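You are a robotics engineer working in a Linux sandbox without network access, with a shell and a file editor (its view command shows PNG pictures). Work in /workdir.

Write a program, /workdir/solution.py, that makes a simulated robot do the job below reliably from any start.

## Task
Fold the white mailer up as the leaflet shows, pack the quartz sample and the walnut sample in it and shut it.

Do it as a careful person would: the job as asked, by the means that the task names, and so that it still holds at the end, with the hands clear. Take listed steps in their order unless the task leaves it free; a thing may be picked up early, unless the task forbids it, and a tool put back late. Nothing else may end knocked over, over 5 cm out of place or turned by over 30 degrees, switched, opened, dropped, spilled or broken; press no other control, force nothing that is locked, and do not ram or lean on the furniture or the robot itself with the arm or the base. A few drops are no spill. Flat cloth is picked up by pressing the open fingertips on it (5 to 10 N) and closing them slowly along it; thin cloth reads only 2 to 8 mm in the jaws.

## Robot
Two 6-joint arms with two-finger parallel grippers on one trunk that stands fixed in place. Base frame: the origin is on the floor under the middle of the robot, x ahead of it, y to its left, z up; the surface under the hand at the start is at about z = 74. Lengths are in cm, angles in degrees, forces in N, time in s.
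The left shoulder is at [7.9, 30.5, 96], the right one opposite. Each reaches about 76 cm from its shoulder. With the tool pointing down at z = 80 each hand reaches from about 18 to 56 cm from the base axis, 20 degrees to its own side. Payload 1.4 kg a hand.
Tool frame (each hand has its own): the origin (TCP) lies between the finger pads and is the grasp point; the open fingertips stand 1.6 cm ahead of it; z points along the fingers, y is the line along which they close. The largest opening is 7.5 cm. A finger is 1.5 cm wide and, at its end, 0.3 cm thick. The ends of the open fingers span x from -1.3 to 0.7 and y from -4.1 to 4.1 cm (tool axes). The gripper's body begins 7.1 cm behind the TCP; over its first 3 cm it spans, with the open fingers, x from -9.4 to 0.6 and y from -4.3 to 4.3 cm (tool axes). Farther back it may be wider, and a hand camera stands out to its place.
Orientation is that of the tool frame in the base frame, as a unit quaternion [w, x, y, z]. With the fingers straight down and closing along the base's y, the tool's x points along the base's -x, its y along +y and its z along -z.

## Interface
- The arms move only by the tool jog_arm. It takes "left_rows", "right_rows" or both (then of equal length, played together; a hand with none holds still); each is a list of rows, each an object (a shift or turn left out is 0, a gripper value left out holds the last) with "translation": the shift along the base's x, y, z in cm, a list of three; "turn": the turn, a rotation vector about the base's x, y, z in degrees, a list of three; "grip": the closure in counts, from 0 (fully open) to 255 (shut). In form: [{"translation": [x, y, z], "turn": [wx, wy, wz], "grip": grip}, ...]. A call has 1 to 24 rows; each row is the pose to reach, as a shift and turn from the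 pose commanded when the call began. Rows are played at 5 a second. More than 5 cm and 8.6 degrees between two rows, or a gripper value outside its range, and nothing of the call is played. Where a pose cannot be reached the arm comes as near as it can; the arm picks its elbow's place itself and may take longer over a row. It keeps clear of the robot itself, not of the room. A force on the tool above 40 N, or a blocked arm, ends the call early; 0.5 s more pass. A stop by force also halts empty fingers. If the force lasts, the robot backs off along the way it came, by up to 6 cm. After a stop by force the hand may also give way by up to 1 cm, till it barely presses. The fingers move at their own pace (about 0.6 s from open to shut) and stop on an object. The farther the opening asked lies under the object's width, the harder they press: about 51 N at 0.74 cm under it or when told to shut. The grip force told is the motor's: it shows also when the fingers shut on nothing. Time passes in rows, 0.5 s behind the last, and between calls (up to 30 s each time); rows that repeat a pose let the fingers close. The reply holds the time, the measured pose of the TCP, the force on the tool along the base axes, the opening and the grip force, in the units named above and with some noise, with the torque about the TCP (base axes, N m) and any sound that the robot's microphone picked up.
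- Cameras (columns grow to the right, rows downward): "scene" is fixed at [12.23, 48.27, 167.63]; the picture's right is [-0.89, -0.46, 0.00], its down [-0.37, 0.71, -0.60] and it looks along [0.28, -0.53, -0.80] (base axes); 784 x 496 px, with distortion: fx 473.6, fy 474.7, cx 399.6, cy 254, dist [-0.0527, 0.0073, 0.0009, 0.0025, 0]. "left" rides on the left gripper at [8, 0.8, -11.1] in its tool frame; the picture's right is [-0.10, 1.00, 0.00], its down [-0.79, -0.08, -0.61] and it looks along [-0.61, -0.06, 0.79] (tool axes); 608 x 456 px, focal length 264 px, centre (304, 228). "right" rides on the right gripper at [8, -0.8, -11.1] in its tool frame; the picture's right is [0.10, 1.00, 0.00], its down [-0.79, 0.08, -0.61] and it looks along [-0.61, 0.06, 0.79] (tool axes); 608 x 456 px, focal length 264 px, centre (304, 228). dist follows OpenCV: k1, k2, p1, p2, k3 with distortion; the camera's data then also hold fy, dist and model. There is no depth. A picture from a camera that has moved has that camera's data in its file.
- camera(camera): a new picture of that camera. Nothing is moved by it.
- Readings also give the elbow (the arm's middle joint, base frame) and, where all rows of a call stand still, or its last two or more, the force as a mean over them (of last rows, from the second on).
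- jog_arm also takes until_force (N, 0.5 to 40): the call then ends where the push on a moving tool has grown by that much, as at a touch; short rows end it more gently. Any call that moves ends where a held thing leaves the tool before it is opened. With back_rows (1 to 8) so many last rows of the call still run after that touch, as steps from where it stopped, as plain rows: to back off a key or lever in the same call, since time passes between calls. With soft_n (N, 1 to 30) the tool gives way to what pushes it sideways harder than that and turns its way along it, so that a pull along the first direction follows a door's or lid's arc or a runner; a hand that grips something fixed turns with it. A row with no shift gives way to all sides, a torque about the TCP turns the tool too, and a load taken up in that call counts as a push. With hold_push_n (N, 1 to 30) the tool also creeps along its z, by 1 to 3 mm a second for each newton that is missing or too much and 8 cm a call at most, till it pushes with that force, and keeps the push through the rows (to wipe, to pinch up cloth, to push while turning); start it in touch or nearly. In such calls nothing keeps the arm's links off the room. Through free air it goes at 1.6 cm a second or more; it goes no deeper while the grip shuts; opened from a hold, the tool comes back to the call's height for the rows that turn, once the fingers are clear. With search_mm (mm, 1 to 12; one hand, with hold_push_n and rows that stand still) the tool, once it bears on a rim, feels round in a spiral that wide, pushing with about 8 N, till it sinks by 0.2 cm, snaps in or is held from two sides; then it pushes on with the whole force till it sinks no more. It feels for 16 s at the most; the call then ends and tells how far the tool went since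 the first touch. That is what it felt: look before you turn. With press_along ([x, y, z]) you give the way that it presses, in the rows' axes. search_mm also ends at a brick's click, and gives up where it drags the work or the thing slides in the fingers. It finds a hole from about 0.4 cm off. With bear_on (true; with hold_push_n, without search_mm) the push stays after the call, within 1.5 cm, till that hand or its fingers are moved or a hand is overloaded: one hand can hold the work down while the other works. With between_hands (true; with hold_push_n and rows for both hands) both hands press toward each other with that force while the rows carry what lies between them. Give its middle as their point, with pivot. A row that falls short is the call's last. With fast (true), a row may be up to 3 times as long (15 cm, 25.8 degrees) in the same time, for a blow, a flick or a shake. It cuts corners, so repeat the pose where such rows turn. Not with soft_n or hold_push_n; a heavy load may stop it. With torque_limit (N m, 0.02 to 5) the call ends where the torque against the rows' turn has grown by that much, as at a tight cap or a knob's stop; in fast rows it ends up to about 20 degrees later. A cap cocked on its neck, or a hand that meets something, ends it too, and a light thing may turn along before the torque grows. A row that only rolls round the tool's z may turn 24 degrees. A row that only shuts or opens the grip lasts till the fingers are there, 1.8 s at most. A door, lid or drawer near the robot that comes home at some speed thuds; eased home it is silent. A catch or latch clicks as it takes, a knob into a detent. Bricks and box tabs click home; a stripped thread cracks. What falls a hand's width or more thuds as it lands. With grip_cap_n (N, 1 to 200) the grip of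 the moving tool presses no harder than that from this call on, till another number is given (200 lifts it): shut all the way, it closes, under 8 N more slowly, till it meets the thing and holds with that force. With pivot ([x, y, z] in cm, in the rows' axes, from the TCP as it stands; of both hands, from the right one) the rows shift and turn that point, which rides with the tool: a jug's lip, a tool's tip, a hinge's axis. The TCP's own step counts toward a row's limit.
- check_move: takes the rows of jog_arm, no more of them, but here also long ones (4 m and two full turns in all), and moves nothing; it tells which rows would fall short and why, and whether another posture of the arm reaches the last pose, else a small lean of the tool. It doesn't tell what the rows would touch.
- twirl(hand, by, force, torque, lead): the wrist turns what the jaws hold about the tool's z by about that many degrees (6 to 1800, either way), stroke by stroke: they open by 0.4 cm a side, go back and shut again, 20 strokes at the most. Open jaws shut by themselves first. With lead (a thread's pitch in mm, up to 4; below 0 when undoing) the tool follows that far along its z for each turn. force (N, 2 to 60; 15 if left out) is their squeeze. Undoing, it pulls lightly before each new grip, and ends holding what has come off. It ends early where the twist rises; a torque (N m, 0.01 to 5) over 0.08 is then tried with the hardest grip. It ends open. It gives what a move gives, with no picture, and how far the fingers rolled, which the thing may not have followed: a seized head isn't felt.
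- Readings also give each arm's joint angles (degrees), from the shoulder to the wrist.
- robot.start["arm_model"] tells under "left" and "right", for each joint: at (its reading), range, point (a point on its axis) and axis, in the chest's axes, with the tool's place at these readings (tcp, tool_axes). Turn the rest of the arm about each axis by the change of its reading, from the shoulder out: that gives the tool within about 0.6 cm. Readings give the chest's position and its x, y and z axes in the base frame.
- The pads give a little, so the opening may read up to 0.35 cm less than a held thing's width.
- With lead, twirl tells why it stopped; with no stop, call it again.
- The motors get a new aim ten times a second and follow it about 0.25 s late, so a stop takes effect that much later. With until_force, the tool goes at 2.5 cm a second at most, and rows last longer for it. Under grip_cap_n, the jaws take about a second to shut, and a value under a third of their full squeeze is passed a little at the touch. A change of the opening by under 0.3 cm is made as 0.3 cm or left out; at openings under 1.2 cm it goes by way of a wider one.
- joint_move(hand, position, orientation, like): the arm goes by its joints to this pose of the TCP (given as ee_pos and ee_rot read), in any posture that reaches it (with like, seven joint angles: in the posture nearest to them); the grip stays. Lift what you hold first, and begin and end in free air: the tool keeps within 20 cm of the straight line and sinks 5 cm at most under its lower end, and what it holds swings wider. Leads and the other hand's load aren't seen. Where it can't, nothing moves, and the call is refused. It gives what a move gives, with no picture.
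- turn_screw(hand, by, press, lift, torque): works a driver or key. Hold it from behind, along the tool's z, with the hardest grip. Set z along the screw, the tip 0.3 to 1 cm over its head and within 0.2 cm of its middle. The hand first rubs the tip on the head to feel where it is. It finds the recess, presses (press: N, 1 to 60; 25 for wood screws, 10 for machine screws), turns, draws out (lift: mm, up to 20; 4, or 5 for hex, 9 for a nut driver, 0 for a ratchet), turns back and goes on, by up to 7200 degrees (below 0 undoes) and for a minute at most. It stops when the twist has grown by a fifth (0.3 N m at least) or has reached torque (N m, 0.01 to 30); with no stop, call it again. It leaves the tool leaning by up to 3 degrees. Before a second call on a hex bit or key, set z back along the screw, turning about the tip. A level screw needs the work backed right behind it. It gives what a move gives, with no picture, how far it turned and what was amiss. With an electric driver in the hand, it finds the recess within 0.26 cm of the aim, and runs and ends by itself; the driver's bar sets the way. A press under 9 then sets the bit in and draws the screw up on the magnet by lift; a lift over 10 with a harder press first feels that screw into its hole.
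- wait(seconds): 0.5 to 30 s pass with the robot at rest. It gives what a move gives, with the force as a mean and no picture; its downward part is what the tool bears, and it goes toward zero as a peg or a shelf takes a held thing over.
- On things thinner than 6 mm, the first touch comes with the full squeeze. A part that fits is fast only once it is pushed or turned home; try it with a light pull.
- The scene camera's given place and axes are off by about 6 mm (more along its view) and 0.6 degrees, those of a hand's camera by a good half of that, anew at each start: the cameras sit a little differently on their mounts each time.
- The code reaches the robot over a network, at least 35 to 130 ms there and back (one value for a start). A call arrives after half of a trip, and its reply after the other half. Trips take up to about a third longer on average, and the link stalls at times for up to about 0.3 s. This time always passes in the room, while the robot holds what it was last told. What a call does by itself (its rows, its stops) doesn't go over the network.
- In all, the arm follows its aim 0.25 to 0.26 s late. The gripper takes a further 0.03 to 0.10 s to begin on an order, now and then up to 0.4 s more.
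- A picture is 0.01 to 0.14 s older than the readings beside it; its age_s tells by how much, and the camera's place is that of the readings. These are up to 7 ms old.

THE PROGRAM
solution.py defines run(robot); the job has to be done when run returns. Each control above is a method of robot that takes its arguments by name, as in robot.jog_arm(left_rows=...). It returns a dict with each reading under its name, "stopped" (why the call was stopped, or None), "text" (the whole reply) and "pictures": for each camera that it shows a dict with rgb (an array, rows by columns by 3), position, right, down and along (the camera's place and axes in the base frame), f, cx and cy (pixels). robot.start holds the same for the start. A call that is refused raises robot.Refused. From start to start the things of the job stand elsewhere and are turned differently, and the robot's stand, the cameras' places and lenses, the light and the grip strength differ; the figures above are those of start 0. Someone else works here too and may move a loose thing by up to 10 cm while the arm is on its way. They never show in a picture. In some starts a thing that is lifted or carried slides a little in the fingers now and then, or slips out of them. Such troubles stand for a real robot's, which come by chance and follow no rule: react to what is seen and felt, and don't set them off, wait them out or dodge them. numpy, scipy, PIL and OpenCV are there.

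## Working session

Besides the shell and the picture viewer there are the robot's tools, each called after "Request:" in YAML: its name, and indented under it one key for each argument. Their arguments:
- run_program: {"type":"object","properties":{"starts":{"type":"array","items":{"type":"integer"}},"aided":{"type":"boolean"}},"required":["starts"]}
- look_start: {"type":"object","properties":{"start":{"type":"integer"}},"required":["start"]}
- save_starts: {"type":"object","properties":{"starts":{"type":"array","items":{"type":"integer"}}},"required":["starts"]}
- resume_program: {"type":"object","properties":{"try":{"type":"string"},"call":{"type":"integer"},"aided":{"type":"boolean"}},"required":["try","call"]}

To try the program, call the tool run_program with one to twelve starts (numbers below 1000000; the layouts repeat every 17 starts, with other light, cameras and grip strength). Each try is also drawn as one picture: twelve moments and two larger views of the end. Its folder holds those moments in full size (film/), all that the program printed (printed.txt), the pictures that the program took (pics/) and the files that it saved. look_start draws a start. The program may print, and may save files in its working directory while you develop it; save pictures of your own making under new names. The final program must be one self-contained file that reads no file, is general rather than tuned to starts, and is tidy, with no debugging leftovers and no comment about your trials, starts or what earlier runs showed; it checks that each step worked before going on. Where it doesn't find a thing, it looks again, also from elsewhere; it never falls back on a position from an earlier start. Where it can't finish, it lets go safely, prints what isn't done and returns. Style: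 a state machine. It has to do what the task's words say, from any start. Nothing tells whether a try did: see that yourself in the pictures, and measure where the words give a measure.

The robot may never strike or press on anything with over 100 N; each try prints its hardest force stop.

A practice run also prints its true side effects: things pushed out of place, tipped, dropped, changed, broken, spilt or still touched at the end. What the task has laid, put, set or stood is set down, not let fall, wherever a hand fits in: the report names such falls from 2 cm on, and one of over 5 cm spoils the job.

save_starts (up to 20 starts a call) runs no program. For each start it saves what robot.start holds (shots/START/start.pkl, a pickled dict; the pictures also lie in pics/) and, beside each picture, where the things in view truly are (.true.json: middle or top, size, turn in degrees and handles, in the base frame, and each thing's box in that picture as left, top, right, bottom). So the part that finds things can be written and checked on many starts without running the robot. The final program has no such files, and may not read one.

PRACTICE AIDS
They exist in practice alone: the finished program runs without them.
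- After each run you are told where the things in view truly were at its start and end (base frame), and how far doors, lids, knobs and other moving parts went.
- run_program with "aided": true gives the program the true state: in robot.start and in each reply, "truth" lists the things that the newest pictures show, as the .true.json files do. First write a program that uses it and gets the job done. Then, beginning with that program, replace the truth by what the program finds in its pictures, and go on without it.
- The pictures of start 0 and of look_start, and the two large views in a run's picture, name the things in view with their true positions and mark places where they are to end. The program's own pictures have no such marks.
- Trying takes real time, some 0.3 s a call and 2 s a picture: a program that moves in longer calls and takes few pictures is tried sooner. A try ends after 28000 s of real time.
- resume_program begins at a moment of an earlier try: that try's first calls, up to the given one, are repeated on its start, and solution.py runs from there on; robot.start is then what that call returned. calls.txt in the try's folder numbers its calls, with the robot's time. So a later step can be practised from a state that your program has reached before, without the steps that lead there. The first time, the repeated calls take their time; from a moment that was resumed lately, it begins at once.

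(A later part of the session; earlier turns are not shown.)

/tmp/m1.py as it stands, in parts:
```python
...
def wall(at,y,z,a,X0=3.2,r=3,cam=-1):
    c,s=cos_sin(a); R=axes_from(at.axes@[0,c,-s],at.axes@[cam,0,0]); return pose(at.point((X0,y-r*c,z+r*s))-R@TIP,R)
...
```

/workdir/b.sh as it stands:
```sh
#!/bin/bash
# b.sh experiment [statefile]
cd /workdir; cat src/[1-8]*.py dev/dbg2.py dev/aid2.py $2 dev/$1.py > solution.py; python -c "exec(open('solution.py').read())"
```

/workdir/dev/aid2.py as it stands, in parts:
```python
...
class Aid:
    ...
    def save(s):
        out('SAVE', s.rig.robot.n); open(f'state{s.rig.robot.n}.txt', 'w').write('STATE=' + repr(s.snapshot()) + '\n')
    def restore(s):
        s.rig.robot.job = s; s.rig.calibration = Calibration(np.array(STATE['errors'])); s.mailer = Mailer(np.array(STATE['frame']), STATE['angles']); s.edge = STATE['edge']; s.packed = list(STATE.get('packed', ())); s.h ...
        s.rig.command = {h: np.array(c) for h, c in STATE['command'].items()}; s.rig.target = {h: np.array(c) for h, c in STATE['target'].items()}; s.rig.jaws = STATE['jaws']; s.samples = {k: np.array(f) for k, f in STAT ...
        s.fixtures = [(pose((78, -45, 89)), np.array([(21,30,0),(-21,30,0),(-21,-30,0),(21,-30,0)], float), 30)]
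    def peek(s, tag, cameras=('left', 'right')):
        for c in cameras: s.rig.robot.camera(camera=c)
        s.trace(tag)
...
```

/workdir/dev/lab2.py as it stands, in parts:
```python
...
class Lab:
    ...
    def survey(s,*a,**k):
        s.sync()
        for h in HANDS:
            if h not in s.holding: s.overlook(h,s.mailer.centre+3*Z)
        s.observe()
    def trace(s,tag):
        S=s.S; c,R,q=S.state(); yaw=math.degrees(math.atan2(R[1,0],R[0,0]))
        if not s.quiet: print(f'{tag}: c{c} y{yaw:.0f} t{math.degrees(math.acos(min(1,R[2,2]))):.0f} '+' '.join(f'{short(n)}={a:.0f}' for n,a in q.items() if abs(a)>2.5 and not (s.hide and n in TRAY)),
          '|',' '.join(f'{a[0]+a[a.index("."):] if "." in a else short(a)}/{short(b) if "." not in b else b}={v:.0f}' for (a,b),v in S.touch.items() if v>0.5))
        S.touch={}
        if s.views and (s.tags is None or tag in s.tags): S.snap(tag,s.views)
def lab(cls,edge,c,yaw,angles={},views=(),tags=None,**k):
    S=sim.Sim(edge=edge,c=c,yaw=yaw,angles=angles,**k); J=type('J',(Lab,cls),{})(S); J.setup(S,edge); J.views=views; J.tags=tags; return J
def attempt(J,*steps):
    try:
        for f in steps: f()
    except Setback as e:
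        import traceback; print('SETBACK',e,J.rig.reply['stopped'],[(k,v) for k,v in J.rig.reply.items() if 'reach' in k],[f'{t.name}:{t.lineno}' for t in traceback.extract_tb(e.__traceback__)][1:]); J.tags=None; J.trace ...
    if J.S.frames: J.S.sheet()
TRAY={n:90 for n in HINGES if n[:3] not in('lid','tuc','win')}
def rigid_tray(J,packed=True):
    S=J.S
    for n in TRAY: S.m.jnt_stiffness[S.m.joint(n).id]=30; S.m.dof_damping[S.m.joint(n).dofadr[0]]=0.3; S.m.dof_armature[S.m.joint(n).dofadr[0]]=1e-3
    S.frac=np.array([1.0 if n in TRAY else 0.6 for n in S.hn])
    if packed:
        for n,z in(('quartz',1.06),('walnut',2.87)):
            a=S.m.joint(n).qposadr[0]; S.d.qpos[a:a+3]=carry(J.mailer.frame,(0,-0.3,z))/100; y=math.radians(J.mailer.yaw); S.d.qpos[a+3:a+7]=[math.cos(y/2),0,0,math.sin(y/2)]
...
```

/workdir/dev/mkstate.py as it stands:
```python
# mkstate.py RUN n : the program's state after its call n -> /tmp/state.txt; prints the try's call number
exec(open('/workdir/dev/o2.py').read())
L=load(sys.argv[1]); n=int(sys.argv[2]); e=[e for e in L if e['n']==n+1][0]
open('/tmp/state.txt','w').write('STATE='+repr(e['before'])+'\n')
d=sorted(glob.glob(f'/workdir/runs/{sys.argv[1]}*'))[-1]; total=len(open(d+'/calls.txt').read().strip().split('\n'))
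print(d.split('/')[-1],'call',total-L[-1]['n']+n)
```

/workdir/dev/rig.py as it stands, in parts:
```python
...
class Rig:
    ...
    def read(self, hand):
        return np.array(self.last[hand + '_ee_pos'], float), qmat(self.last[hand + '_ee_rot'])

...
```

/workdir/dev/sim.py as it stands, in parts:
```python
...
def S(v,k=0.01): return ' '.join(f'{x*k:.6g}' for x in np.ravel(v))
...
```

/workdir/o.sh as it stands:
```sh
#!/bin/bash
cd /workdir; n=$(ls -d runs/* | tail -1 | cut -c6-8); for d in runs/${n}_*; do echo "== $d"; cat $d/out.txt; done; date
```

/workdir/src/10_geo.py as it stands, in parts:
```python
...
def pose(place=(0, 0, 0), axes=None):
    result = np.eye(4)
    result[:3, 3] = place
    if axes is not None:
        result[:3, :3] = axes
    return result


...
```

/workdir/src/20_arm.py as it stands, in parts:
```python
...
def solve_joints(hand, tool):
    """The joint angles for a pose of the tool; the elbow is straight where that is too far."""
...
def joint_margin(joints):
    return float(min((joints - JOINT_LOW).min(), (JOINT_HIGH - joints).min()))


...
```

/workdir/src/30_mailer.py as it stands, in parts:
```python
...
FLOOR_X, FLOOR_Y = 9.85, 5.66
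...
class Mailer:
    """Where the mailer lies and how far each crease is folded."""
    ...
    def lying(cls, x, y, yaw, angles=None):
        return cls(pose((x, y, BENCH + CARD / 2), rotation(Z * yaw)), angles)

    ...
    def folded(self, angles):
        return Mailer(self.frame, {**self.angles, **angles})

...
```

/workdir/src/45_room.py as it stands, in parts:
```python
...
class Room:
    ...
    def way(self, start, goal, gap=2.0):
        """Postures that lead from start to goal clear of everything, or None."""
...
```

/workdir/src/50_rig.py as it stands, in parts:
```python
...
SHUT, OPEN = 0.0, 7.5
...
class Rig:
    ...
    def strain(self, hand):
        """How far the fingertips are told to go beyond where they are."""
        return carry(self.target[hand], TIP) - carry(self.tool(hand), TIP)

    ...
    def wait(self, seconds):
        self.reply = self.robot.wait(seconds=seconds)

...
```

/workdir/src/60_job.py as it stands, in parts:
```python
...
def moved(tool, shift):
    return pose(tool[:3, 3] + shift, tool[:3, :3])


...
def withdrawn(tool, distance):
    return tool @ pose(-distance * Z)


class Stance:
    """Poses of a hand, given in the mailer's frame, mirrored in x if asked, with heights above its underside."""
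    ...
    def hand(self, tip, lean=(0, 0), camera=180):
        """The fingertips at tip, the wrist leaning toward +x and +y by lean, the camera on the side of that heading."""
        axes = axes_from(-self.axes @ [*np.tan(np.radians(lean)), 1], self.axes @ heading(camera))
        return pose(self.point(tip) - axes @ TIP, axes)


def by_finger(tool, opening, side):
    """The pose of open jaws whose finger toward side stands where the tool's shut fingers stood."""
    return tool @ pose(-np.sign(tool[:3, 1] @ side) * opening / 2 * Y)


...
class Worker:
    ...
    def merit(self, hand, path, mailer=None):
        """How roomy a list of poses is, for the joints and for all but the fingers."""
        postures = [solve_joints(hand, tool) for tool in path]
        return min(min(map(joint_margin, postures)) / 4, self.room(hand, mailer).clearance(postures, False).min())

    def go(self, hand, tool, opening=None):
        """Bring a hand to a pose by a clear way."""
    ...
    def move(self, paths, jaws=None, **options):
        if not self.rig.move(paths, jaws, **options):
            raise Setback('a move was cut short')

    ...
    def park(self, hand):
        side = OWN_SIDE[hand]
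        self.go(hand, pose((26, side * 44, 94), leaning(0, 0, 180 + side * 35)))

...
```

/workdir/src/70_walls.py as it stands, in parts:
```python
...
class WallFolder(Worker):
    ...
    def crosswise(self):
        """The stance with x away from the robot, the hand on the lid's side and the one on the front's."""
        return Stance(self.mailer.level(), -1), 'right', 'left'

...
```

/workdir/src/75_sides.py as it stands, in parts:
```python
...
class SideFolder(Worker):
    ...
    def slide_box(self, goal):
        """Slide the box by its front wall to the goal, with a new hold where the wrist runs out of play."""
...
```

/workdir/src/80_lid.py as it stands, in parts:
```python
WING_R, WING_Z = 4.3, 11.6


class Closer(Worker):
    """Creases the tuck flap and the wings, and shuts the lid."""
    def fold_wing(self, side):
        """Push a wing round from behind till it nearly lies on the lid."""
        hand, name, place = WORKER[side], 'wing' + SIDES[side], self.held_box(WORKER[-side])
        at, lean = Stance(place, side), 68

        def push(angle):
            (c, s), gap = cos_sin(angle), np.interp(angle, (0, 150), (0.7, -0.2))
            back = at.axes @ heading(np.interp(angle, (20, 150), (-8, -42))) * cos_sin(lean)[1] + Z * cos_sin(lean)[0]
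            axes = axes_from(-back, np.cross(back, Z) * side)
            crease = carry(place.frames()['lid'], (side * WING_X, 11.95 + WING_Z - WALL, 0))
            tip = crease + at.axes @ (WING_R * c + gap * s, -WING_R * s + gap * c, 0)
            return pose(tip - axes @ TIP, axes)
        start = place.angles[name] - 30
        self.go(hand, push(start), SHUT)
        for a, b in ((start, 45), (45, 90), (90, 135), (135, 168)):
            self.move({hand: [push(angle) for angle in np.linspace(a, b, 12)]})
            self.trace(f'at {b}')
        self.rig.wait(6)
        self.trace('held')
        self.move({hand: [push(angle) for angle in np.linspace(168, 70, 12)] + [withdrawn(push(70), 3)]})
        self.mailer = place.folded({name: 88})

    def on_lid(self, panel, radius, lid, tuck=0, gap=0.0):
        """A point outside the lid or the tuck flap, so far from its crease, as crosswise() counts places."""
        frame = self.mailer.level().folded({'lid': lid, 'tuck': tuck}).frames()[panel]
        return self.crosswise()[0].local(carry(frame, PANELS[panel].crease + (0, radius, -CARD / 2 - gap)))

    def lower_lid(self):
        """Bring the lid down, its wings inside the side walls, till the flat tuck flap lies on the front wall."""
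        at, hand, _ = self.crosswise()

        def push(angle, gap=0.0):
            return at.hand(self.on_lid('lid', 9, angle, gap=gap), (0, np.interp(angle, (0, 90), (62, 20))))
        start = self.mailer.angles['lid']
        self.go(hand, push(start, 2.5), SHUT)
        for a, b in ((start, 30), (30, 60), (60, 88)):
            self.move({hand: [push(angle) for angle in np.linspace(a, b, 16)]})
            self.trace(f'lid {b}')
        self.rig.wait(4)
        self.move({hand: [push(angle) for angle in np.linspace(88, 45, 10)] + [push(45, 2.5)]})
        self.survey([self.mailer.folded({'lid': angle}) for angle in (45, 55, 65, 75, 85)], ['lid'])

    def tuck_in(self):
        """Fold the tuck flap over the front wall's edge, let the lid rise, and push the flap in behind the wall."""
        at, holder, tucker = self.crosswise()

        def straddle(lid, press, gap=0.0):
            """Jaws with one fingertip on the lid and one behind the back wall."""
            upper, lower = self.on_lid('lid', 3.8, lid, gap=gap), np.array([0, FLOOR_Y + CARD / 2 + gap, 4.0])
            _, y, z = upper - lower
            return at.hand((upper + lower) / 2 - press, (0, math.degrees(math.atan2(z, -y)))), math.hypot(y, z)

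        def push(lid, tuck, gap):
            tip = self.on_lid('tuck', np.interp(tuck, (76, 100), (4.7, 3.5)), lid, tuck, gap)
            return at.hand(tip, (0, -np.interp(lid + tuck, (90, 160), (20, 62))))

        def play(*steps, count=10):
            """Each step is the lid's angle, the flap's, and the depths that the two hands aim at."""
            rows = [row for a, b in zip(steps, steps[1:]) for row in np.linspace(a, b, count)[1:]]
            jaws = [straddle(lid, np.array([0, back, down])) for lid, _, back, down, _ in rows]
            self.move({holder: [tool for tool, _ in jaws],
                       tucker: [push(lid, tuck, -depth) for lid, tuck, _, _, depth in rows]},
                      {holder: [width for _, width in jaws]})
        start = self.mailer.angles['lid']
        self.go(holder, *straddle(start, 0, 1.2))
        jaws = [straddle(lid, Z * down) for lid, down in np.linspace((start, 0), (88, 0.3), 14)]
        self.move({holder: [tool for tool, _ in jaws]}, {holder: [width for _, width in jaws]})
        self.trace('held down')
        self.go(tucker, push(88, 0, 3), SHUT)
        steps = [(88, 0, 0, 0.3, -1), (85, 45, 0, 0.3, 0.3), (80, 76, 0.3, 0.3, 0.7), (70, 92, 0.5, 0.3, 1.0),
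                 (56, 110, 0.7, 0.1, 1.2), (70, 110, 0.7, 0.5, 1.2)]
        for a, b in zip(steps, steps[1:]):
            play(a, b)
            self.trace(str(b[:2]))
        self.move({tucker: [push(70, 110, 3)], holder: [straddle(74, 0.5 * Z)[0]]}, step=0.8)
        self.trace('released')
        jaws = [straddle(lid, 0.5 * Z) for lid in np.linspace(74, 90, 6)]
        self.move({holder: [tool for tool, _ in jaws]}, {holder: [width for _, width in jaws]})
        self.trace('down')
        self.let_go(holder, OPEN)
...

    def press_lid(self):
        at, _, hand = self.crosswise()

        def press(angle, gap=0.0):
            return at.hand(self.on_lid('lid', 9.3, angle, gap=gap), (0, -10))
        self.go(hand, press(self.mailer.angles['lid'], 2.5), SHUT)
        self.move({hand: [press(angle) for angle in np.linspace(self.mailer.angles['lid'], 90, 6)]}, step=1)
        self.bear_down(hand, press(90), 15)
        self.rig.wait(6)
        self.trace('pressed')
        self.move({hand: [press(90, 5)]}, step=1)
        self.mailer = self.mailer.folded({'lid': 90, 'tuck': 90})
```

```bash
cd /workdir
python - <<'E'
p='/workdir/src/80_lid.py'; s=open(p).read()
a=s.index("    def tuck_in(self"); b=s.index("    def press_lid")
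s=s[:a]+'''    def tuck_in(self):
        """With one fingertip, fold the tuck flap over the front wall, lift it clear and lead it down inside."""
        rig, (at, backer, tucker) = self.rig, self.crosswise()
        stops = [at.hand((0, FLOOR_Y + 0.4, 5.0), (0, lean), camera) for lean in (65, 55, 45) for camera in (90, -90)]
        stop = max(stops, key=lambda tool: min(1.5, self.merit(backer, [withdrawn(tool, 2), tool])))

        def push(lid, tuck, gap):
            tip = self.on_lid('tuck', TUCK_R, lid, tuck, gap)
            return at.hand(tip, (0, -np.interp(lid + tuck, (90, 160), (20, 65))))

        def lead(*steps):
            """Each step is the lid's angle and the flap's; aim beyond by what both hands give way."""
            give = at.axes[:, 1] * ((rig.strain(tucker) - rig.strain(backer)) @ at.axes[:, 1])
            self.move({tucker: [moved(push(*angles, 0.1), give)
                                for a, b in zip(steps, steps[1:]) for angles in np.linspace(a, b, 8)[1:]]})
            self.trace(str(steps[-1]))
        start = self.mailer.angles['lid'], self.mailer.angles['tuck']
        self.go(backer, withdrawn(stop, 2), 6.0)
        self.go(tucker, push(*start, 3), SHUT)
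        self.move({backer: [stop], tucker: [push(*start, 0.5)]}, step=1)
        self.trace('ready')
        for a, b in zip([start] + TUCK_WAY, TUCK_WAY):
            lead(a, b)
        self.move({tucker: [push(*TUCK_WAY[-1], 3.5)]}, step=0.8)
        self.trace('released')
        self.move({backer: [withdrawn(stop, 4)]})
        self.survey([self.mailer.folded({'lid': lid, 'tuck': tuck}) for lid, tuck in ((52, 64), (66, 102), (74, 98))],
                    ['lid', 'tuck'])

'''+s[b:]
s=s.replace("WING_R, WING_Z = 4.3, 11.6\n","WING_R, WING_Z = 4.3, 11.6\nTUCK_R = 4.4\nTUCK_WAY = [(88, 5), (83, 55), (78, 75), (68, 90), (50, 104), (50, 113), (64, 112)]\n")
s=s.replace("(135, 168))","(135, 160))").replace("np.linspace(168, 70, 12)","np.linspace(160, 70, 12)")
open(p,'w').write(s)
E
cat > /tmp/l5.py <<'E'
exec(open('/workdir/dev/lab2.py').read())
class Exp(Closer, SideFolder, WallFolder): pass
J=lab(Exp,23.5,(38,0),180,{**TRAY,'wing+':95,'wing-':95},views=[(180,5,110)],mu=(0.6,0.65,0.4)); J.hide=True; rigid_tray(J); J.S.cardcard=True
for n in ('lid','tuck'):
    j=J.S.m.joint(n); J.S.m.dof_frictionloss[j.dofadr[0]]=J.S.m.jnt_stiffness[j.id]*0.1; J.S.frac[J.S.hn.index(n)]=0.53
attempt(J,lambda:J.park('left'),lambda:J.park('right'),J.lower_lid,J.tuck_in,J.press_lid,lambda:J.trace('end'))
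E
time python /tmp/l5.py
```

```text
lid 30: c[38.   0.  74.2] y-180 t0 lid=29 w+=95 w-=95 | floor/i+=146 floor/i-=146 quartz/floor=3 fe+/i+=7 fe-/i-=7 be+/i+=8 be-/i-=8 quartz/walnut=1 r.f-0/lid=2
lid 60: c[38.   0.  74.2] y-180 t0 lid=58 w+=95 w-=95 | r.f-0/lid=3 floor/i+=188 floor/i-=190 quartz/floor=11 fe+/i+=10 fe-/i-=10 be+/i+=9 be-/i-=9 quartz/walnut=1 back/r+=4 back/r-=4 r.f+0/lid=7
lid 88: c[38.   0.  74.2] y-180 t0 lid=85 w+=95 w-=95 | r.f+0/lid=5 floor/i+=178 floor/i-=177 quartz/floor=3 fe+/i+=9 fe-/i-=9 back/r+=5 back/r-=6 be+/i+=11 be-/i-=11 quartz/walnut=1
seen: c[38.   0.  74.2] y-180 t0 lid=44 w+=95 w-=95 | r.f+0/lid=4 floor/i+=157 floor/i-=156 quartz/floor=4 fe+/i+=9 fe-/i-=9 back/r+=6 back/r-=6 be+/i+=10 be-/i-=10 quartz/walnut=2 r.f-0/lid=1
ready: c[38.   0.  74.2] y-180 t0 lid=44 w+=95 w-=95 | floor/i+=138 floor/i-=139 quartz/floor=3 fe+/i+=8 fe-/i-=8 be+/i+=9 be-/i-=9 quartz/walnut=1 r.f-0/back=2
(88, 5): c[38.   0.  74.2] y-180 t0 lid=84 tuck=14 w+=95 w-=95 | floor/i+=137 floor/i-=137 quartz/floor=3 fe+/i+=8 fe-/i-=8 be+/i+=10 be-/i-=10 quartz/walnut=1 l.f-0/tuck=2 back/r+=6 back/r-=6 r.f-0/back=1 r.f+0/back=2
(83, 55): c[38.  -0.2 74.2] y180 t0 lid=87 tuck=38 w+=95 w-=95 | l.f-0/tuck=10 floor/i+=137 floor/i-=137 quartz/floor=11 fe+/i+=8 fe-/i-=10 back/r+=7 back/r-=6 be+/i+=10 be-/i-=9 quartz/walnut=2 r.f+0/back=9 front/tuck=13
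(78, 75): c[38.  -0.6 74.2] y179 t0 lid=85 tuck=53 w+=95 w-=95 | l.f-0/tuck=12 r.f+0/back=12 floor/i+=137 floor/i-=137 quartz/floor=11 front/tuck=22 fe+/i+=9 fe-/i-=8 back/r+=6 back/r-=6 be+/i+=9 be-/i-=10 quartz/walnut=3 r.f-0/back=1 front/r+=6 front/r-=6 front/i+=2 front/i-=2
(68, 90): c[38.1 -1.  74.2] y179 t0 lid=79 tuck=70 w+=95 w-=95 | l.f-0/tuck=15 r.f+0/back=16 r.f-0/back=4 floor/i+=138 floor/i-=138 quartz/floor=8 front/tuck=18 front/r+=4 front/r-=4 fe+/i+=9 fe-/i-=9 back/r+=6 back/r-=6 be+/i+=9 be-/i-=9 quartz/walnut=5 front/i+=2 front/i-=2
(50, 104): c[38.1 -1.2 74.4] y178 t3 lid=61 tuck=94 w+=95 w-=95 | l.f-0/tuck=10 r.f+0/back=15 floor/i+=138 floor/i-=138 quartz/floor=7 fe+/i+=8 fe-/i-=8 be+/i+=9 be-/i-=9 quartz/walnut=2 r.f-0/back=5 l.f+0/tuck=17
(50, 113): c[38.  -1.3 74.9] y178 t7 lid=60 tuck=99 w+=95 w-=95 | l.f+0/tuck=21 l.f-0/tuck=23 r.f+0/back=20 floor/i+=138 floor/i-=137 quartz/floor=6 fe+/i+=9 fe-/i-=9 be+/i+=9 be-/i-=9 quartz/walnut=2 front/tuck=7 front/r+=5 front/r-=5 front/i-=3 front/i+=3
(64, 112): c[38.1 -1.9 74.6] y177 t5 lid=61 tuck=98 w+=95 w-=95 | l.f+0/tuck=9 l.f-0/tuck=46 r.f+0/back=25 floor/i+=137 floor/i-=137 quartz/floor=10 front/tuck=23 front/r+=9 front/r-=9 front/i-=6 fe+/i+=9 fe-/i-=9 be+/i+=12 be-/i-=9 quartz/walnut=3 front/i+=6 r.f-0/back=9
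released: c[38.2 -0.8 74.6] y179 t4 lid=70 tuck=57 w+=95 w-=95 | l.f+0/tuck=26 l.f-0/tuck=28 r.f+0/back=10 r.f-0/back=8 floor/i+=137 floor/i-=138 quartz/floor=9 front/tuck=12 front/r+=3 front/i+=2 front/r-=4 front/i-=3 fe+/i+=9 fe-/i-=9 be+/i+=10 be-/i-=9 quartz/walnut=3 back/r+=6 back/r-=6
seen: c[38.2 -0.9 74.2] y179 t0 lid=46 tuck=49 w+=95 w-=95 | r.f-0/back=10 floor/i+=138 floor/i-=137 quartz/floor=11 fe+/i+=8 fe-/i-=8 back/r+=5 back/r-=5 be+/i+=10 be-/i-=9 l.f-0/tuck=2 quartz/walnut=4
pressed: c[38.2 -0.9 74.2] y179 t0 lid=87 tuck=31 w+=95 w-=95 | floor/i+=137 floor/i-=138 quartz/floor=9 fe+/i+=9 fe-/i-=9 be+/i+=10 be-/i-=10 quartz/walnut=4 l.f-0/lid=26 back/r+=8 back/r-=9 front/tuck=19 front/r+=5 front/r-=5 front/i+=3 front/i-=3
end: c[38.2 -0.9 74.2] y179 t0 lid=61 tuck=42 w+=95 w-=95 | l.f-0/lid=19 floor/i+=137 floor/i-=138 quartz/floor=3 front/tuck=16 front/r+=3 front/i+=2 front/r-=3 front/i-=2 fe+/i+=8 fe-/i-=9 back/r+=6 back/r-=6 be+/i+=9 be-/i-=9 quartz/walnut=1
real	0m33.864s
user	0m33.660s
sys	0m0.129s
```

```bash
cd /workdir; python - <<'E'
p='/workdir/src/80_lid.py'; s=open(p).read()
a=s.index("    def tuck_in(self"); b=s.index("    def press_lid")
s=s[:a]+'''    def back_up(self):
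        """Set two fingertips behind the back wall."""
        at, hand, _ = self.crosswise()
        stops = [at.hand((0, FLOOR_Y + 0.4, 5.0), (0, lean), camera) for lean in (65, 55, 45) for camera in (90, -90)]
        stop = max(stops, key=lambda tool: min(1.5, self.merit(hand, [withdrawn(tool, 2), tool])))
        self.go(hand, withdrawn(stop, 2), 6.0)
        self.move({hand: [stop]}, step=1)
        self.holding.add(hand)

    def lead_tuck(self, finger, way):
        """Take a finger through pairs of the lid's and the flap's angles, aiming beyond by what the hands give way."""
        rig, (at, backer, tucker) = self.rig, self.crosswise()
        for a, b in zip(way, way[1:]):
            give = np.clip(rig.strain(tucker) - at.axes[:, 1] * (rig.strain(backer) @ at.axes[:, 1]), -2.5, 2.5)
            self.move({tucker: [moved(finger(*angles), give) for angles in np.linspace(a, b, 7)[1:]]})
            self.trace(str(b))

    def crease_tuck(self):
        """Catch the tuck flap's end on a finger's side and push it toward the hinge, so that the crease buckles."""
        at, _, hand = self.crosswise()

        def finger(lid, tuck):
            tool = at.hand(self.on_lid('tuck', TUCK, lid, tuck), (0, np.interp(tuck, (0, 30, 70, 110), (28, 5, -5, -15))))
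            return withdrawn(by_finger(tool, 1.3, at.axes[:, 1]), -1.5)
        start = self.mailer.angles['lid'], self.mailer.angles['tuck']
        self.go(hand, moved(finger(*start), at.axes @ (0, -2, 2.5)), SHUT)
        self.lead_tuck(finger, [start, start, (78, 10), (74, 25), (63, 55), (53, 85), (47, 105), (46, 112), (46, 112)])
        self.rig.wait(6)
        self.trace('held')
        self.move({hand: [finger(*angles) for angles in np.linspace((46, 105), (60, 55), 10)]})
        self.move({hand: [moved(finger(60, 55), at.axes @ (0, -3, 1))]})
        self.survey([self.mailer.folded({'lid': lid, 'tuck': 65}) for lid in (46, 52, 58)], ['lid', 'tuck'])

    def tuck_in(self):
        """Push the tuck flap in with a fingertip and lead it down behind the front wall."""
        at, _, hand = self.crosswise()

        def finger(lid, tuck, gap=0.1):
            tip = self.on_lid('tuck', TUCK_R, lid, tuck, gap)
            return at.hand(tip, (0, -np.interp(lid + tuck, (110, 150), (50, 68))))
        start = self.mailer.angles['lid'], self.mailer.angles['tuck']
        self.go(hand, finger(*start, 2.5), SHUT)
        self.lead_tuck(finger, [start, start, (55, 80), (54, 98), (51, 112), (54, 113), (65, 113)])
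        self.move({hand: [moved(finger(65, 113), at.axes @ (0, -3.5, 0.7))]}, step=0.8)
        self.survey([self.mailer.folded({'lid': lid, 'tuck': tuck}) for lid, tuck in ((52, 66), (66, 102), (74, 98))],
                    ['lid', 'tuck'])

'''+s[b:]
s=s.replace("TUCK_R = 4.4\nTUCK_WAY = [(88, 5), (83, 55), (78, 75), (68, 90), (50, 104), (50, 113), (64, 112)]\n","TUCK, TUCK_R = 5.82, 3.9\n")
open(p,'w').write(s)
E
sed -i 's/J.lower_lid,J.tuck_in/J.lower_lid,J.back_up,J.crease_tuck,J.tuck_in/' /tmp/l5.py
sed -i "s/for (a,b),v in S.touch.items() if v>0.5))/for (a,b),v in S.touch.items() if v>0.5 and not (s.hide and (a in TRAY or a in ('floor','quartz')) and (b in TRAY or b in('floor','walnut')))))/" dev/lab2.py
time python /tmp/l5.py
```

```text
lid 30: c[38.   0.  74.2] y-180 t0 lid=29 w+=95 w-=95 | r.f-0/lid=2
lid 60: c[38.   0.  74.2] y-180 t0 lid=58 w+=95 w-=95 | r.f-0/lid=3 r.f+0/lid=7
lid 88: c[38.   0.  74.2] y-180 t0 lid=85 w+=95 w-=95 | r.f+0/lid=5
seen: c[38.   0.  74.2] y-180 t0 lid=44 w+=95 w-=95 | r.f+0/lid=4 r.f-0/lid=1
SETBACK the left hand finds no clear way None [] ['crease_tuck:75', 'go:93']
failed: c[38.   0.  74.2] y-180 t0 lid=44 w+=95 w-=95 | r.f-0/back=2
real	0m13.252s
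user	0m12.979s
sys	0m0.136s
```

```bash
cd /workdir; cat > /tmp/t1.py <<'E'
exec(open('/workdir/dev/lab2.py').read())
for c in ((38,0),(44,0),(38,-8),(38,8)):
  m=Mailer.lying(*c,180,TRAY); at=Stance(m,-1)
  for cam in (180,0,-90,90):
    print(c,cam,[ (tip,lean,round(joint_margin(solve_joints('left',at.hand((0,*tip),(0,lean),cam))))) for tip in ((-9,20),(-11,7)) for lean in (28,15,0,-10,-30)])
E
python /tmp/t1.py | sed 's/(-9, 20)/H/g; s/(-11, 7)/L/g'
```

```text
(38, 0) 180 [(H, 28, -31), (H, 15, -7), (H, 0, 8), (H, -10, 16), (H, -30, 30), (L, 28, 10), (L, 15, 23), (L, 0, 36), (L, -10, 43), (L, -30, 55)]
(38, 0) 0 [(H, 28, -11), (H, 15, -18), (H, 0, -25), (H, -10, -29), (H, -30, -35), (L, 28, -13), (L, 15, -20), (L, 0, -27), (L, -10, -32), (L, -30, -39)]
(38, 0) -90 [(H, 28, -20), (H, 15, -4), (H, 0, 9), (H, -10, 17), (H, -30, 32), (L, 28, 12), (L, 15, 25), (L, 0, 38), (L, -10, 45), (L, -30, 54)]
(38, 0) 90 [(H, 28, -14), (H, 15, -7), (H, 0, 1), (H, -10, 5), (H, -30, 12), (L, 28, -12), (L, 15, -4), (L, 0, 4), (L, -10, 8), (L, -30, 16)]
(44, 0) 180 [(H, 28, -27), (H, 15, -21), (H, 0, -8), (H, -10, 5), (H, -30, 21), (L, 28, -7), (L, 15, 13), (L, 0, 27), (L, -10, 34), (L, -30, 46)]
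(44, 0) 0 [(H, 28, -17), (H, 15, -24), (H, 0, -30), (H, -10, -34), (H, -30, -40), (L, 28, -19), (L, 15, -26), (L, 0, -32), (L, -10, -36), (L, -30, -43)]
(44, 0) -90 [(H, 28, -28), (H, 15, -22), (H, 0, 0), (H, -10, 9), (H, -30, 25), (L, 28, 1), (L, 15, 17), (L, 0, 30), (L, -10, 38), (L, -30, 51)]
(44, 0) 90 [(H, 28, -27), (H, 15, -6), (H, 0, 4), (H, -10, 8), (H, -30, 14), (L, 28, -7), (L, 15, 0), (L, 0, 7), (L, -10, 11), (L, -30, 18)]
(38, -8) 180 [(H, 28, -31), (H, 15, -24), (H, 0, -3), (H, -10, 11), (H, -30, 33), (L, 28, -17), (L, 15, 10), (L, 0, 29), (L, -10, 39), (L, -30, 58)]
(38, -8) 0 [(H, 28, -35), (H, 15, -10), (H, 0, -16), (H, -10, -18), (H, -30, -22), (L, 28, -6), (L, 15, -12), (L, 0, -18), (L, -10, -21), (L, -30, -25)]
(38, -8) -90 [(H, 28, -30), (H, 15, -24), (H, 0, -2), (H, -10, 12), (H, -30, 34), (L, 28, -17), (L, 15, 11), (L, 0, 30), (L, -10, 41), (L, -30, 61)]
(38, -8) 90 [(H, 28, -35), (H, 15, -16), (H, 0, -9), (H, -10, -6), (H, -30, -2), (L, 28, -20), (L, 15, -14), (L, 0, -7), (L, -10, -4), (L, -30, 1)]
(38, 8) 180 [(H, 28, -6), (H, 15, 4), (H, 0, 12), (H, -10, 17), (H, -30, 23), (L, 28, 23), (L, 15, 32), (L, 0, 40), (L, -10, 44), (L, -30, 49)]
(38, 8) 0 [(H, 28, -20), (H, 15, -28), (H, 0, -37), (H, -10, -42), (H, -30, -53), (L, 28, -23), (L, 15, -31), (L, 0, -40), (L, -10, -46), (L, -30, -57)]
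(38, 8) -90 [(H, 28, -2), (H, 15, 6), (H, 0, 14), (H, -10, 19), (H, -30, 26), (L, 28, 25), (L, 15, 34), (L, 0, 43), (L, -10, 47), (L, -30, 40)]
(38, 8) 90 [(H, 28, -4), (H, 15, 5), (H, 0, 13), (H, -10, 18), (H, -30, 28), (L, 28, -1), (L, 15, 8), (L, 0, 16), (L, -10, 22), (L, -30, 32)]
```

```bash
cd /workdir; python - <<'E'
p='/workdir/src/80_lid.py'; s=open(p).read()
a=s.index("            tool = at.hand(self.on_lid('tuck', TUCK, lid"); b=s.index("        start = self.mailer.angles['lid'], self.mailer.angles['tuck']")
s=s[:a]+'''            lean = np.interp(tuck, (0, 30, 80), (0, 22, 33))
            return at.hand(self.on_lid('tuck', TUCK, lid, tuck), (0, -lean), -90) @ pose((1.6, 0, 1.05))
'''+s[b:]
s=s.replace("(0, -2, 2.5)), SHUT)","(0, -2, 2.5)), 5.0)").replace("(53, 85), (47, 105), (46, 112), (46, 112)]","(52, 85), (45, 105), (43, 112), (43, 112)]").replace("np.linspace((46, 105)","np.linspace((45, 105)")
open(p,'w').write(s)
E
sed -i 's/23.5,(38,0),180/23.5,(38,7),180/' /tmp/l5.py; time python /tmp/l5.py
```

```text
lid 30: c[38.   7.  74.2] y-180 t0 lid=29 w+=95 w-=95 | r.f-0/lid=2
lid 60: c[38.   7.  74.2] y-180 t0 lid=57 w+=95 w-=95 | r.f-0/lid=3 r.f+0/lid=4
lid 88: c[38.   7.  74.2] y-180 t0 lid=84 w+=95 w-=95 | r.f+0/lid=5
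seen: c[38.   7.  74.2] y-180 t0 lid=44 w+=95 w-=95 | r.f+0/lid=4 r.f-0/lid=1
(np.float64(44.10493309446153), np.float64(0.29259835860838507)): c[38.   7.  74.2] y-180 t0 lid=44 w+=95 w-=95 | r.f-0/back=1 r.f+0/back=3
(78, 10): c[38.   7.  74.2] y-180 t0 lid=71 tuck=15 w+=95 w-=95 | r.f+0/back=1 l.f+0/tuck=3 l.f-0/tuck=1
(74, 25): c[38.   6.7 74.2] y180 t0 lid=69 tuck=26 w+=95 w-=95 | l.f+0/tuck=5 l.f-0/tuck=5 r.f+0/back=11 r.f-0/back=2
(63, 55): c[38.1  6.4 74.2] y179 t0 lid=59 tuck=52 w+=95 w-=95 | l.f+0/tuck=6 l.f-0/tuck=8 r.f+0/back=14 r.f-0/back=4
(52, 85): c[38.1  6.4 74.3] y179 t2 lid=47 tuck=84 w+=95 w-=95 | l.f+0/tuck=3 l.f-0/tuck=10 r.f+0/back=8
(45, 105): c[38.1  6.4 74.4] y179 t2 lid=39 tuck=102 w+=95 w-=95 | l.f-0/tuck=9 r.f+0/back=9 l.f+0/tuck=2
(43, 112): c[38.1  6.4 74.4] y179 t3 lid=37 tuck=109 w+=95 w-=95 | l.f+0/tuck=3 l.f-0/tuck=9 r.f+0/back=9
(43, 112): c[38.2  6.4 74.4] y179 t2 lid=36 tuck=110 w+=95 w-=95 | l.f+0/tuck=2 l.f-0/tuck=8 r.f+0/back=8 l.f+0/front=1
held: c[38.3  6.4 74.4] y179 t2 lid=35 tuck=111 w+=95 w-=95 | l.f-0/tuck=8 r.f+0/back=7 l.f+0/front=1 r.f-0/back=2
seen: c[38.2  6.7 74.2] y180 t0 lid=44 tuck=58 w+=95 w-=95 | l.f-0/tuck=9 r.f+0/back=16 r.f-0/back=5
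(np.float64(44.149562315648524), np.float64(58.12928192582431)): c[38.2  6.8 74.2] y180 t0 lid=45 tuck=59 w+=95 w-=95 | r.f+0/back=2 r.f-0/back=2 l.f-0/tuck=1
(55, 80): c[38.2  6.7 74.2] y180 t0 lid=57 tuck=77 w+=95 w-=95 | l.f-0/tuck=4 r.f+0/back=2 r.f-0/back=2
(54, 98): c[38.2  6.7 74.2] y180 t1 lid=57 tuck=96 w+=95 w-=95 | l.f-0/tuck=8 r.f+0/back=4 r.f-0/back=2
(51, 112): c[38.2  6.7 74.6] y180 t4 lid=57 tuck=107 w+=95 w-=95 | l.f-0/tuck=10 r.f+0/back=9 l.f+0/tuck=12
(54, 113): c[38.2  6.6 74.9] y179 t8 lid=64 tuck=109 w+=95 w-=95 | l.f+0/tuck=14 r.f+0/back=16
(65, 113): c[38.2  5.7 74.2] y178 t0 lid=71 tuck=110 w+=95 w-=95 | l.f+0/tuck=16 r.f+0/back=13 r.f-0/back=4 l.f+0/front=3
seen: c[38.3  6.7 74.2] y180 t0 lid=70 tuck=103 w+=95 w-=95 | l.f+0/front=2 l.f+0/tuck=12 r.f+0/back=6 r.f-0/back=6 front/tuck=6
pressed: c[38.3  6.7 74.2] y180 t0 lid=91 tuck=88 w+=95 w-=95 | r.f+0/back=5 r.f-0/back=5 front/tuck=12 l.f-0/lid=18 floor/tuck=14
end: c[38.3  6.7 74.2] y180 t0 lid=91 tuck=88 w+=95 w-=95 | l.f-0/lid=14 r.f+0/back=3 r.f-0/back=3 floor/tuck=12 front/tuck=7
real	0m49.519s
user	0m49.225s
sys	0m0.077s
```

```bash
cd /workdir; python - <<'E'
p='/workdir/src/80_lid.py'; s=open(p).read()
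s=s.replace("FLOOR_Y + 0.4, 5.0), (0, lean), camera) for lean in (65, 55, 45)","FLOOR_Y + 0.35, 5.3), (0, lean), camera) for lean in (72, 62, 50)").replace("self.trace(str(b))","self.trace(str(np.round(b)))")
open(p,'w').write(s)
E
cat > dev/c12.py <<'E'
HIDE = True
class Exp(Closer, SideFolder, WallFolder, Dragger, Packer): pass
def main(robot):
    J = type('J', (Aid, Exp), {})(robot); J.restore()
    J.slide_box(Mailer.lying(max(38.0, J.edge + 12), 7, 180)); J.lower_lid(); J.save()
    J.back_up(); J.crease_tuck(); J.save(); J.tuck_in(); J.save(); J.press_lid(); J.holding.clear(); J.survey([J.mailer], ['lid']); J.rig.wait(20); J.peek('end')
E
./b.sh c12 runs/043*/state68.txt
```

```text
(no output)
```

Request:
resume_program:
  try: "043_start16"
  call: 534
  aided: true

```text
start 16: the program ran to its end; ended at 1177 s after 25 calls; force stops 0; side effects: none; picture: runs/044_start16/film.png
truly, at the start (base frame, cm): white mailer middle [49.9, -3.8, 74.1], turned 6.0 degrees; quartz sample middle [33.2, 24.8, 74.9], turned -59.0 degrees; white mailer inside top [49.9, -3.4, 74.3], turned 6.0 degrees; walnut sample middle [42.0, -31.1, 74.9], turned 116.0 degrees; white mailer tuck flap middle [47.1, 21.8, 74.1], turned to -0.0 degrees (shut 90.0, open 0.0); white mailer left lid wing middle [37.0, 12.4, 74.1], turned to 0.0 degrees (shut 90.0, open 0.0); white mailer lid middle [48.0, 13.6, 74.1], turned to -0.0 degrees (shut 90.0, open 0.0)
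truly, at the end (base frame, cm): white mailer middle [38.0, 14.8, 74.1], turned -179.0 degrees; quartz sample middle [38.1, 15.4, 75.2], turned -179.0 degrees; white mailer inside top [38.0, 14.4, 74.3], turned -179.0 degrees; walnut sample middle [38.2, 15.0, 77.0], turned -179.0 degrees; white mailer tuck flap middle [38.1, 10.0, 94.2], turned to 0.7 degrees (shut 90.0, open 0.0); white mailer lid middle [38.1, 9.6, 85.9], turned to 1.5 degrees (shut 90.0, open 0.0); white mailer right lid wing middle [29.8, 11.7, 85.9], turned to 99.5 degrees (shut 90.0, open 0.0); white mailer left lid wing middle [46.5, 12.1, 85.9], turned to 97.3 degrees (shut 90.0, open 0.0); white mailer right wall top middle [28.5, 14.7, 80.4], turned to 92.7 degrees (shut 90.0, open 0.0); white mailer left wall top middle [47.6, 15.0, 80.4], turned to 92.6 degrees (shut 90.0, open 0.0); white mailer front wall middle [37.9, 20.5, 77.3], turned to 89.4 degrees (shut 90.0, open 0.0); white mailer back wall middle [38.1, 9.3, 77.3], turned to 91.2 degrees (shut 90.0, open 0.0); white mailer right inner wall middle [28.9, 14.7, 77.3], turned to 86.6 degrees (shut 90.0, open 0.0); white mailer left inner wall middle [47.2, 15.0, 77.3], turned to 86.8 degrees (shut 90.0, open 0.0); white mailer right outer wall middle [28.2, 14.7, 77.3], turned to 89.6 degrees (shut 90.0, open 0.0); white mailer left outer wall middle [47.9, 15.0, 77.3], turned to 89.6 degrees (shut 90.0, open 0.0)
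truly, parts that move: white mailer tuck flap turns from 90 (shut) to 0 (open) degrees: -0 at the start, -0 to 0.8 on the way, 0.7 at the end; white mailer left lid wing turns from 90 (shut) to 0 (open) degrees: 0 at the start, 0 to 165.3 on the way, 97.3 at the end; white mailer lid turns from 90 (shut) to 0 (open) degrees: -0 at the start, -4 to 6.6 on the way, 1.5 at the end; white mailer right lid wing turns from 90 (shut) to 0 (open) degrees: 1.2 at the start, 1.2 to 169 on the way, 99.5 at the end; white mailer left wall top turns from 90 (shut) to 0 (open) degrees: 92.7 at the start, 92.6 to 92.7 on the way, 92.6 at the end; white mailer right wall top turns from 90 (shut) to 0 (open) degrees: 92.8 at the start, 92.7 to 92.8 on the way, 92.7 at the end; white mailer left outer wall turns from 90 (shut) to 0 (open) degrees: 89.6 at the start, 89.6 to 89.6 on the way, 89.6 at the end; white mailer left inner wall turns from 90 (shut) to 0 (open) degrees: 86.6 at the start, 86.6 to 86.8 on the way, 86.8 at the end
```

```bash
cd /workdir; ./o.sh
```

```text
== runs/044_start16
      seen [37.9 6.2 74.2] y-179.3 fe+=85 be+=83 w+=98 fe-=85 w-=98 ['106/150', '81/87', '111/152']
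[11 t=1148] seen: [38.1, 6.3, 74.1] y-179.0 t0 w+=100 w-=98
[13 t=1156] lid 30: [38.1, 6.6, 75.3] y-179.0 t12 lid=7 w+=100 w-=98 | l s[-0.1 -0.1 -0] F[1 -0 -1] o2.94 | r s[0 0.1 -0.1] F[-3 -3 -1] o0.0
[14 t=1160] lid 60: [38.1, 13.0, 74.1] y-179.0 t0 lid=5 w+=100 w-=97 | l s[-0.1 -0.1 -0] F[1 -1 0] o2.94 | r s[0 0.2 -0.1] F[-2 -2 2] o0.0
[15 t=1164] lid 88: [38.0, 14.8, 74.1] y-179.0 t0 lid=4 w+=100 w-=97 | l s[-0.1 -0.1 -0] F[0 -0 -1] o2.94 | r s[0 0.2 -0.2] F[-1 -3 2] o0.0
      seen [37.9 7.1 74.2] y-179.1 lid=75 fe+=84 be+=83 w+=98 fe-=85 w-=98 ['16/114', '17/110', '14/99']
[22 t=1176] seen: [38.0, 14.8, 74.1] y-179.0 t0 w+=100 w-=97
FAIL Setback('the mailer does not look as it should') ['lower_lid:1468', 'survey:947', 'observe:964']
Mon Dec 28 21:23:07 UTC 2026
```

```bash
cd /workdir
python - <<'E'
p='/workdir/src/80_lid.py'; s=open(p).read()
a=s.index("    def lower_lid(self"); b=s.index("    def back_up")
s=s[:a]+'''    def lower_lid(self):
        """Bring the lid down, its wings inside the side walls, while a fingertip stops the front wall."""
        at, hand, mate = self.crosswise()
        stop = at.hand((0, -FLOOR_Y, 5.0), (0, -68))

        def push(angle, gap=0.0):
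            tip = self.on_lid('lid', np.interp(angle, (0, 40), (10.2, 8.8)), angle, gap=gap)
            return at.hand(tip, (0, np.interp(angle, (0, 90), (58, 20))))
        start = self.mailer.angles['lid']
        self.go(mate, withdrawn(stop, 2), SHUT)
        self.go(hand, push(start, 2.5), SHUT)
        self.move({mate: [stop], hand: [push(start, 0.6)]}, step=1)
        self.trace('stopped')
        for a, b in ((start, 12), (12, 25), (25, 40), (40, 62)):
            self.move({hand: [push(angle) for angle in np.linspace(a, b, 8)]})
            self.trace(f'lid {b}')
        self.move({mate: [withdrawn(stop, 8)]})
        self.move({hand: [push(angle) for angle in np.linspace(62, 90, 12)]})
        self.rig.wait(5)
        self.trace('down')
        self.move({hand: [push(angle) for angle in np.linspace(90, 45, 10)] + [push(45, 2.5)]})
        self.survey([self.mailer.folded({'lid': angle}) for angle in (45, 53, 61)], ['lid'])

'''+s[b:]
open(p,'w').write(s)
E
python dev/mkstate.py 044 11; sed -i 's/J.slide_box(Mailer.lying(max(38.0, J.edge + 12), 7, 180)); //' dev/c12.py; ./b.sh c12 /tmp/state.txt; cp /tmp/state.txt /tmp/state_B.txt
```

```text
044_start16 call 545
```

Request:
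resume_program:
  try: "044_start16"
  call: 545
  aided: true

```text
start 16: the program ran to its end; ended at 1294 s after 66 calls; force stops 0; side effects: none; picture: runs/045_start16/film.png
truly, at the start (base frame, cm): white mailer middle [49.9, -3.8, 74.1], turned 6.0 degrees; quartz sample middle [33.2, 24.8, 74.9], turned -59.0 degrees; white mailer inside top [49.9, -3.4, 74.3], turned 6.0 degrees; walnut sample middle [42.0, -31.1, 74.9], turned 116.0 degrees; white mailer tuck flap middle [47.1, 21.8, 74.1], turned to -0.0 degrees (shut 90.0, open 0.0); white mailer left lid wing middle [37.0, 12.4, 74.1], turned to 0.0 degrees (shut 90.0, open 0.0); white mailer lid middle [48.0, 13.6, 74.1], turned to -0.0 degrees (shut 90.0, open 0.0)
truly, at the end (base frame, cm): white mailer middle [37.9, 5.8, 74.1], turned -180.0 degrees; quartz sample middle [38.0, 5.8, 75.2], turned 179.0 degrees; white mailer tuck flap middle [37.9, 12.2, 85.5], turned to 50.9 degrees (shut 90.0, open 0.0); white mailer lid middle [38.0, 4.9, 83.4], turned to 56.1 degrees (shut 90.0, open 0.0); white mailer back wall middle [38.0, 0.3, 77.3], turned to 91.2 degrees (shut 90.0, open 0.0); white mailer right lid wing middle [29.6, 6.2, 81.5], turned to 99.5 degrees (shut 90.0, open 0.0); white mailer front wall middle [37.9, 11.4, 77.3], turned to 90.8 degrees (shut 90.0, open 0.0); white mailer left lid wing middle [46.3, 6.3, 81.5], turned to 97.4 degrees (shut 90.0, open 0.0); white mailer right wall top middle [28.4, 5.8, 80.4], turned to 92.7 degrees (shut 90.0, open 0.0); white mailer left wall top middle [47.5, 5.9, 80.4], turned to 92.5 degrees (shut 90.0, open 0.0); white mailer right outer wall middle [28.1, 5.8, 77.3], turned to 89.6 degrees (shut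 90.0, open 0.0); white mailer left outer wall middle [47.8, 5.9, 77.3], turned to 89.6 degrees (shut 90.0, open 0.0)
truly, parts that move: white mailer tuck flap turns from 90 (shut) to 0 (open) degrees: -0 at the start, -0 to 112.9 on the way, 50.9 at the end; white mailer left lid wing turns from 90 (shut) to 0 (open) degrees: 0 at the start, 0 to 97.6 on the way, 97.4 at the end; white mailer lid turns from 90 (shut) to 0 (open) degrees: -0 at the start, -0.9 to 91 on the way, 56.1 at the end; white mailer right lid wing turns from 90 (shut) to 0 (open) degrees: 99.9 at the start, 99.5 to 99.9 on the way, 99.5 at the end; white mailer back wall turns from 90 (shut) to 0 (open) degrees: 89.5 at the start, 87.5 to 91.2 on the way, 91.2 at the end; white mailer front wall turns from 90 (shut) to 0 (open) degrees: 89.4 at the start, 88.6 to 91.2 on the way, 90.8 at the end; white mailer right wall top turns from 90 (shut) to 0 (open) degrees: 92.7 at the start, 92.7 to 92.7 on the way, 92.7 at the end; white mailer left wall top turns from 90 (shut) to 0 (open) degrees: 92.6 at the start, 92.5 to 92.6 on the way, 92.5 at the end
```

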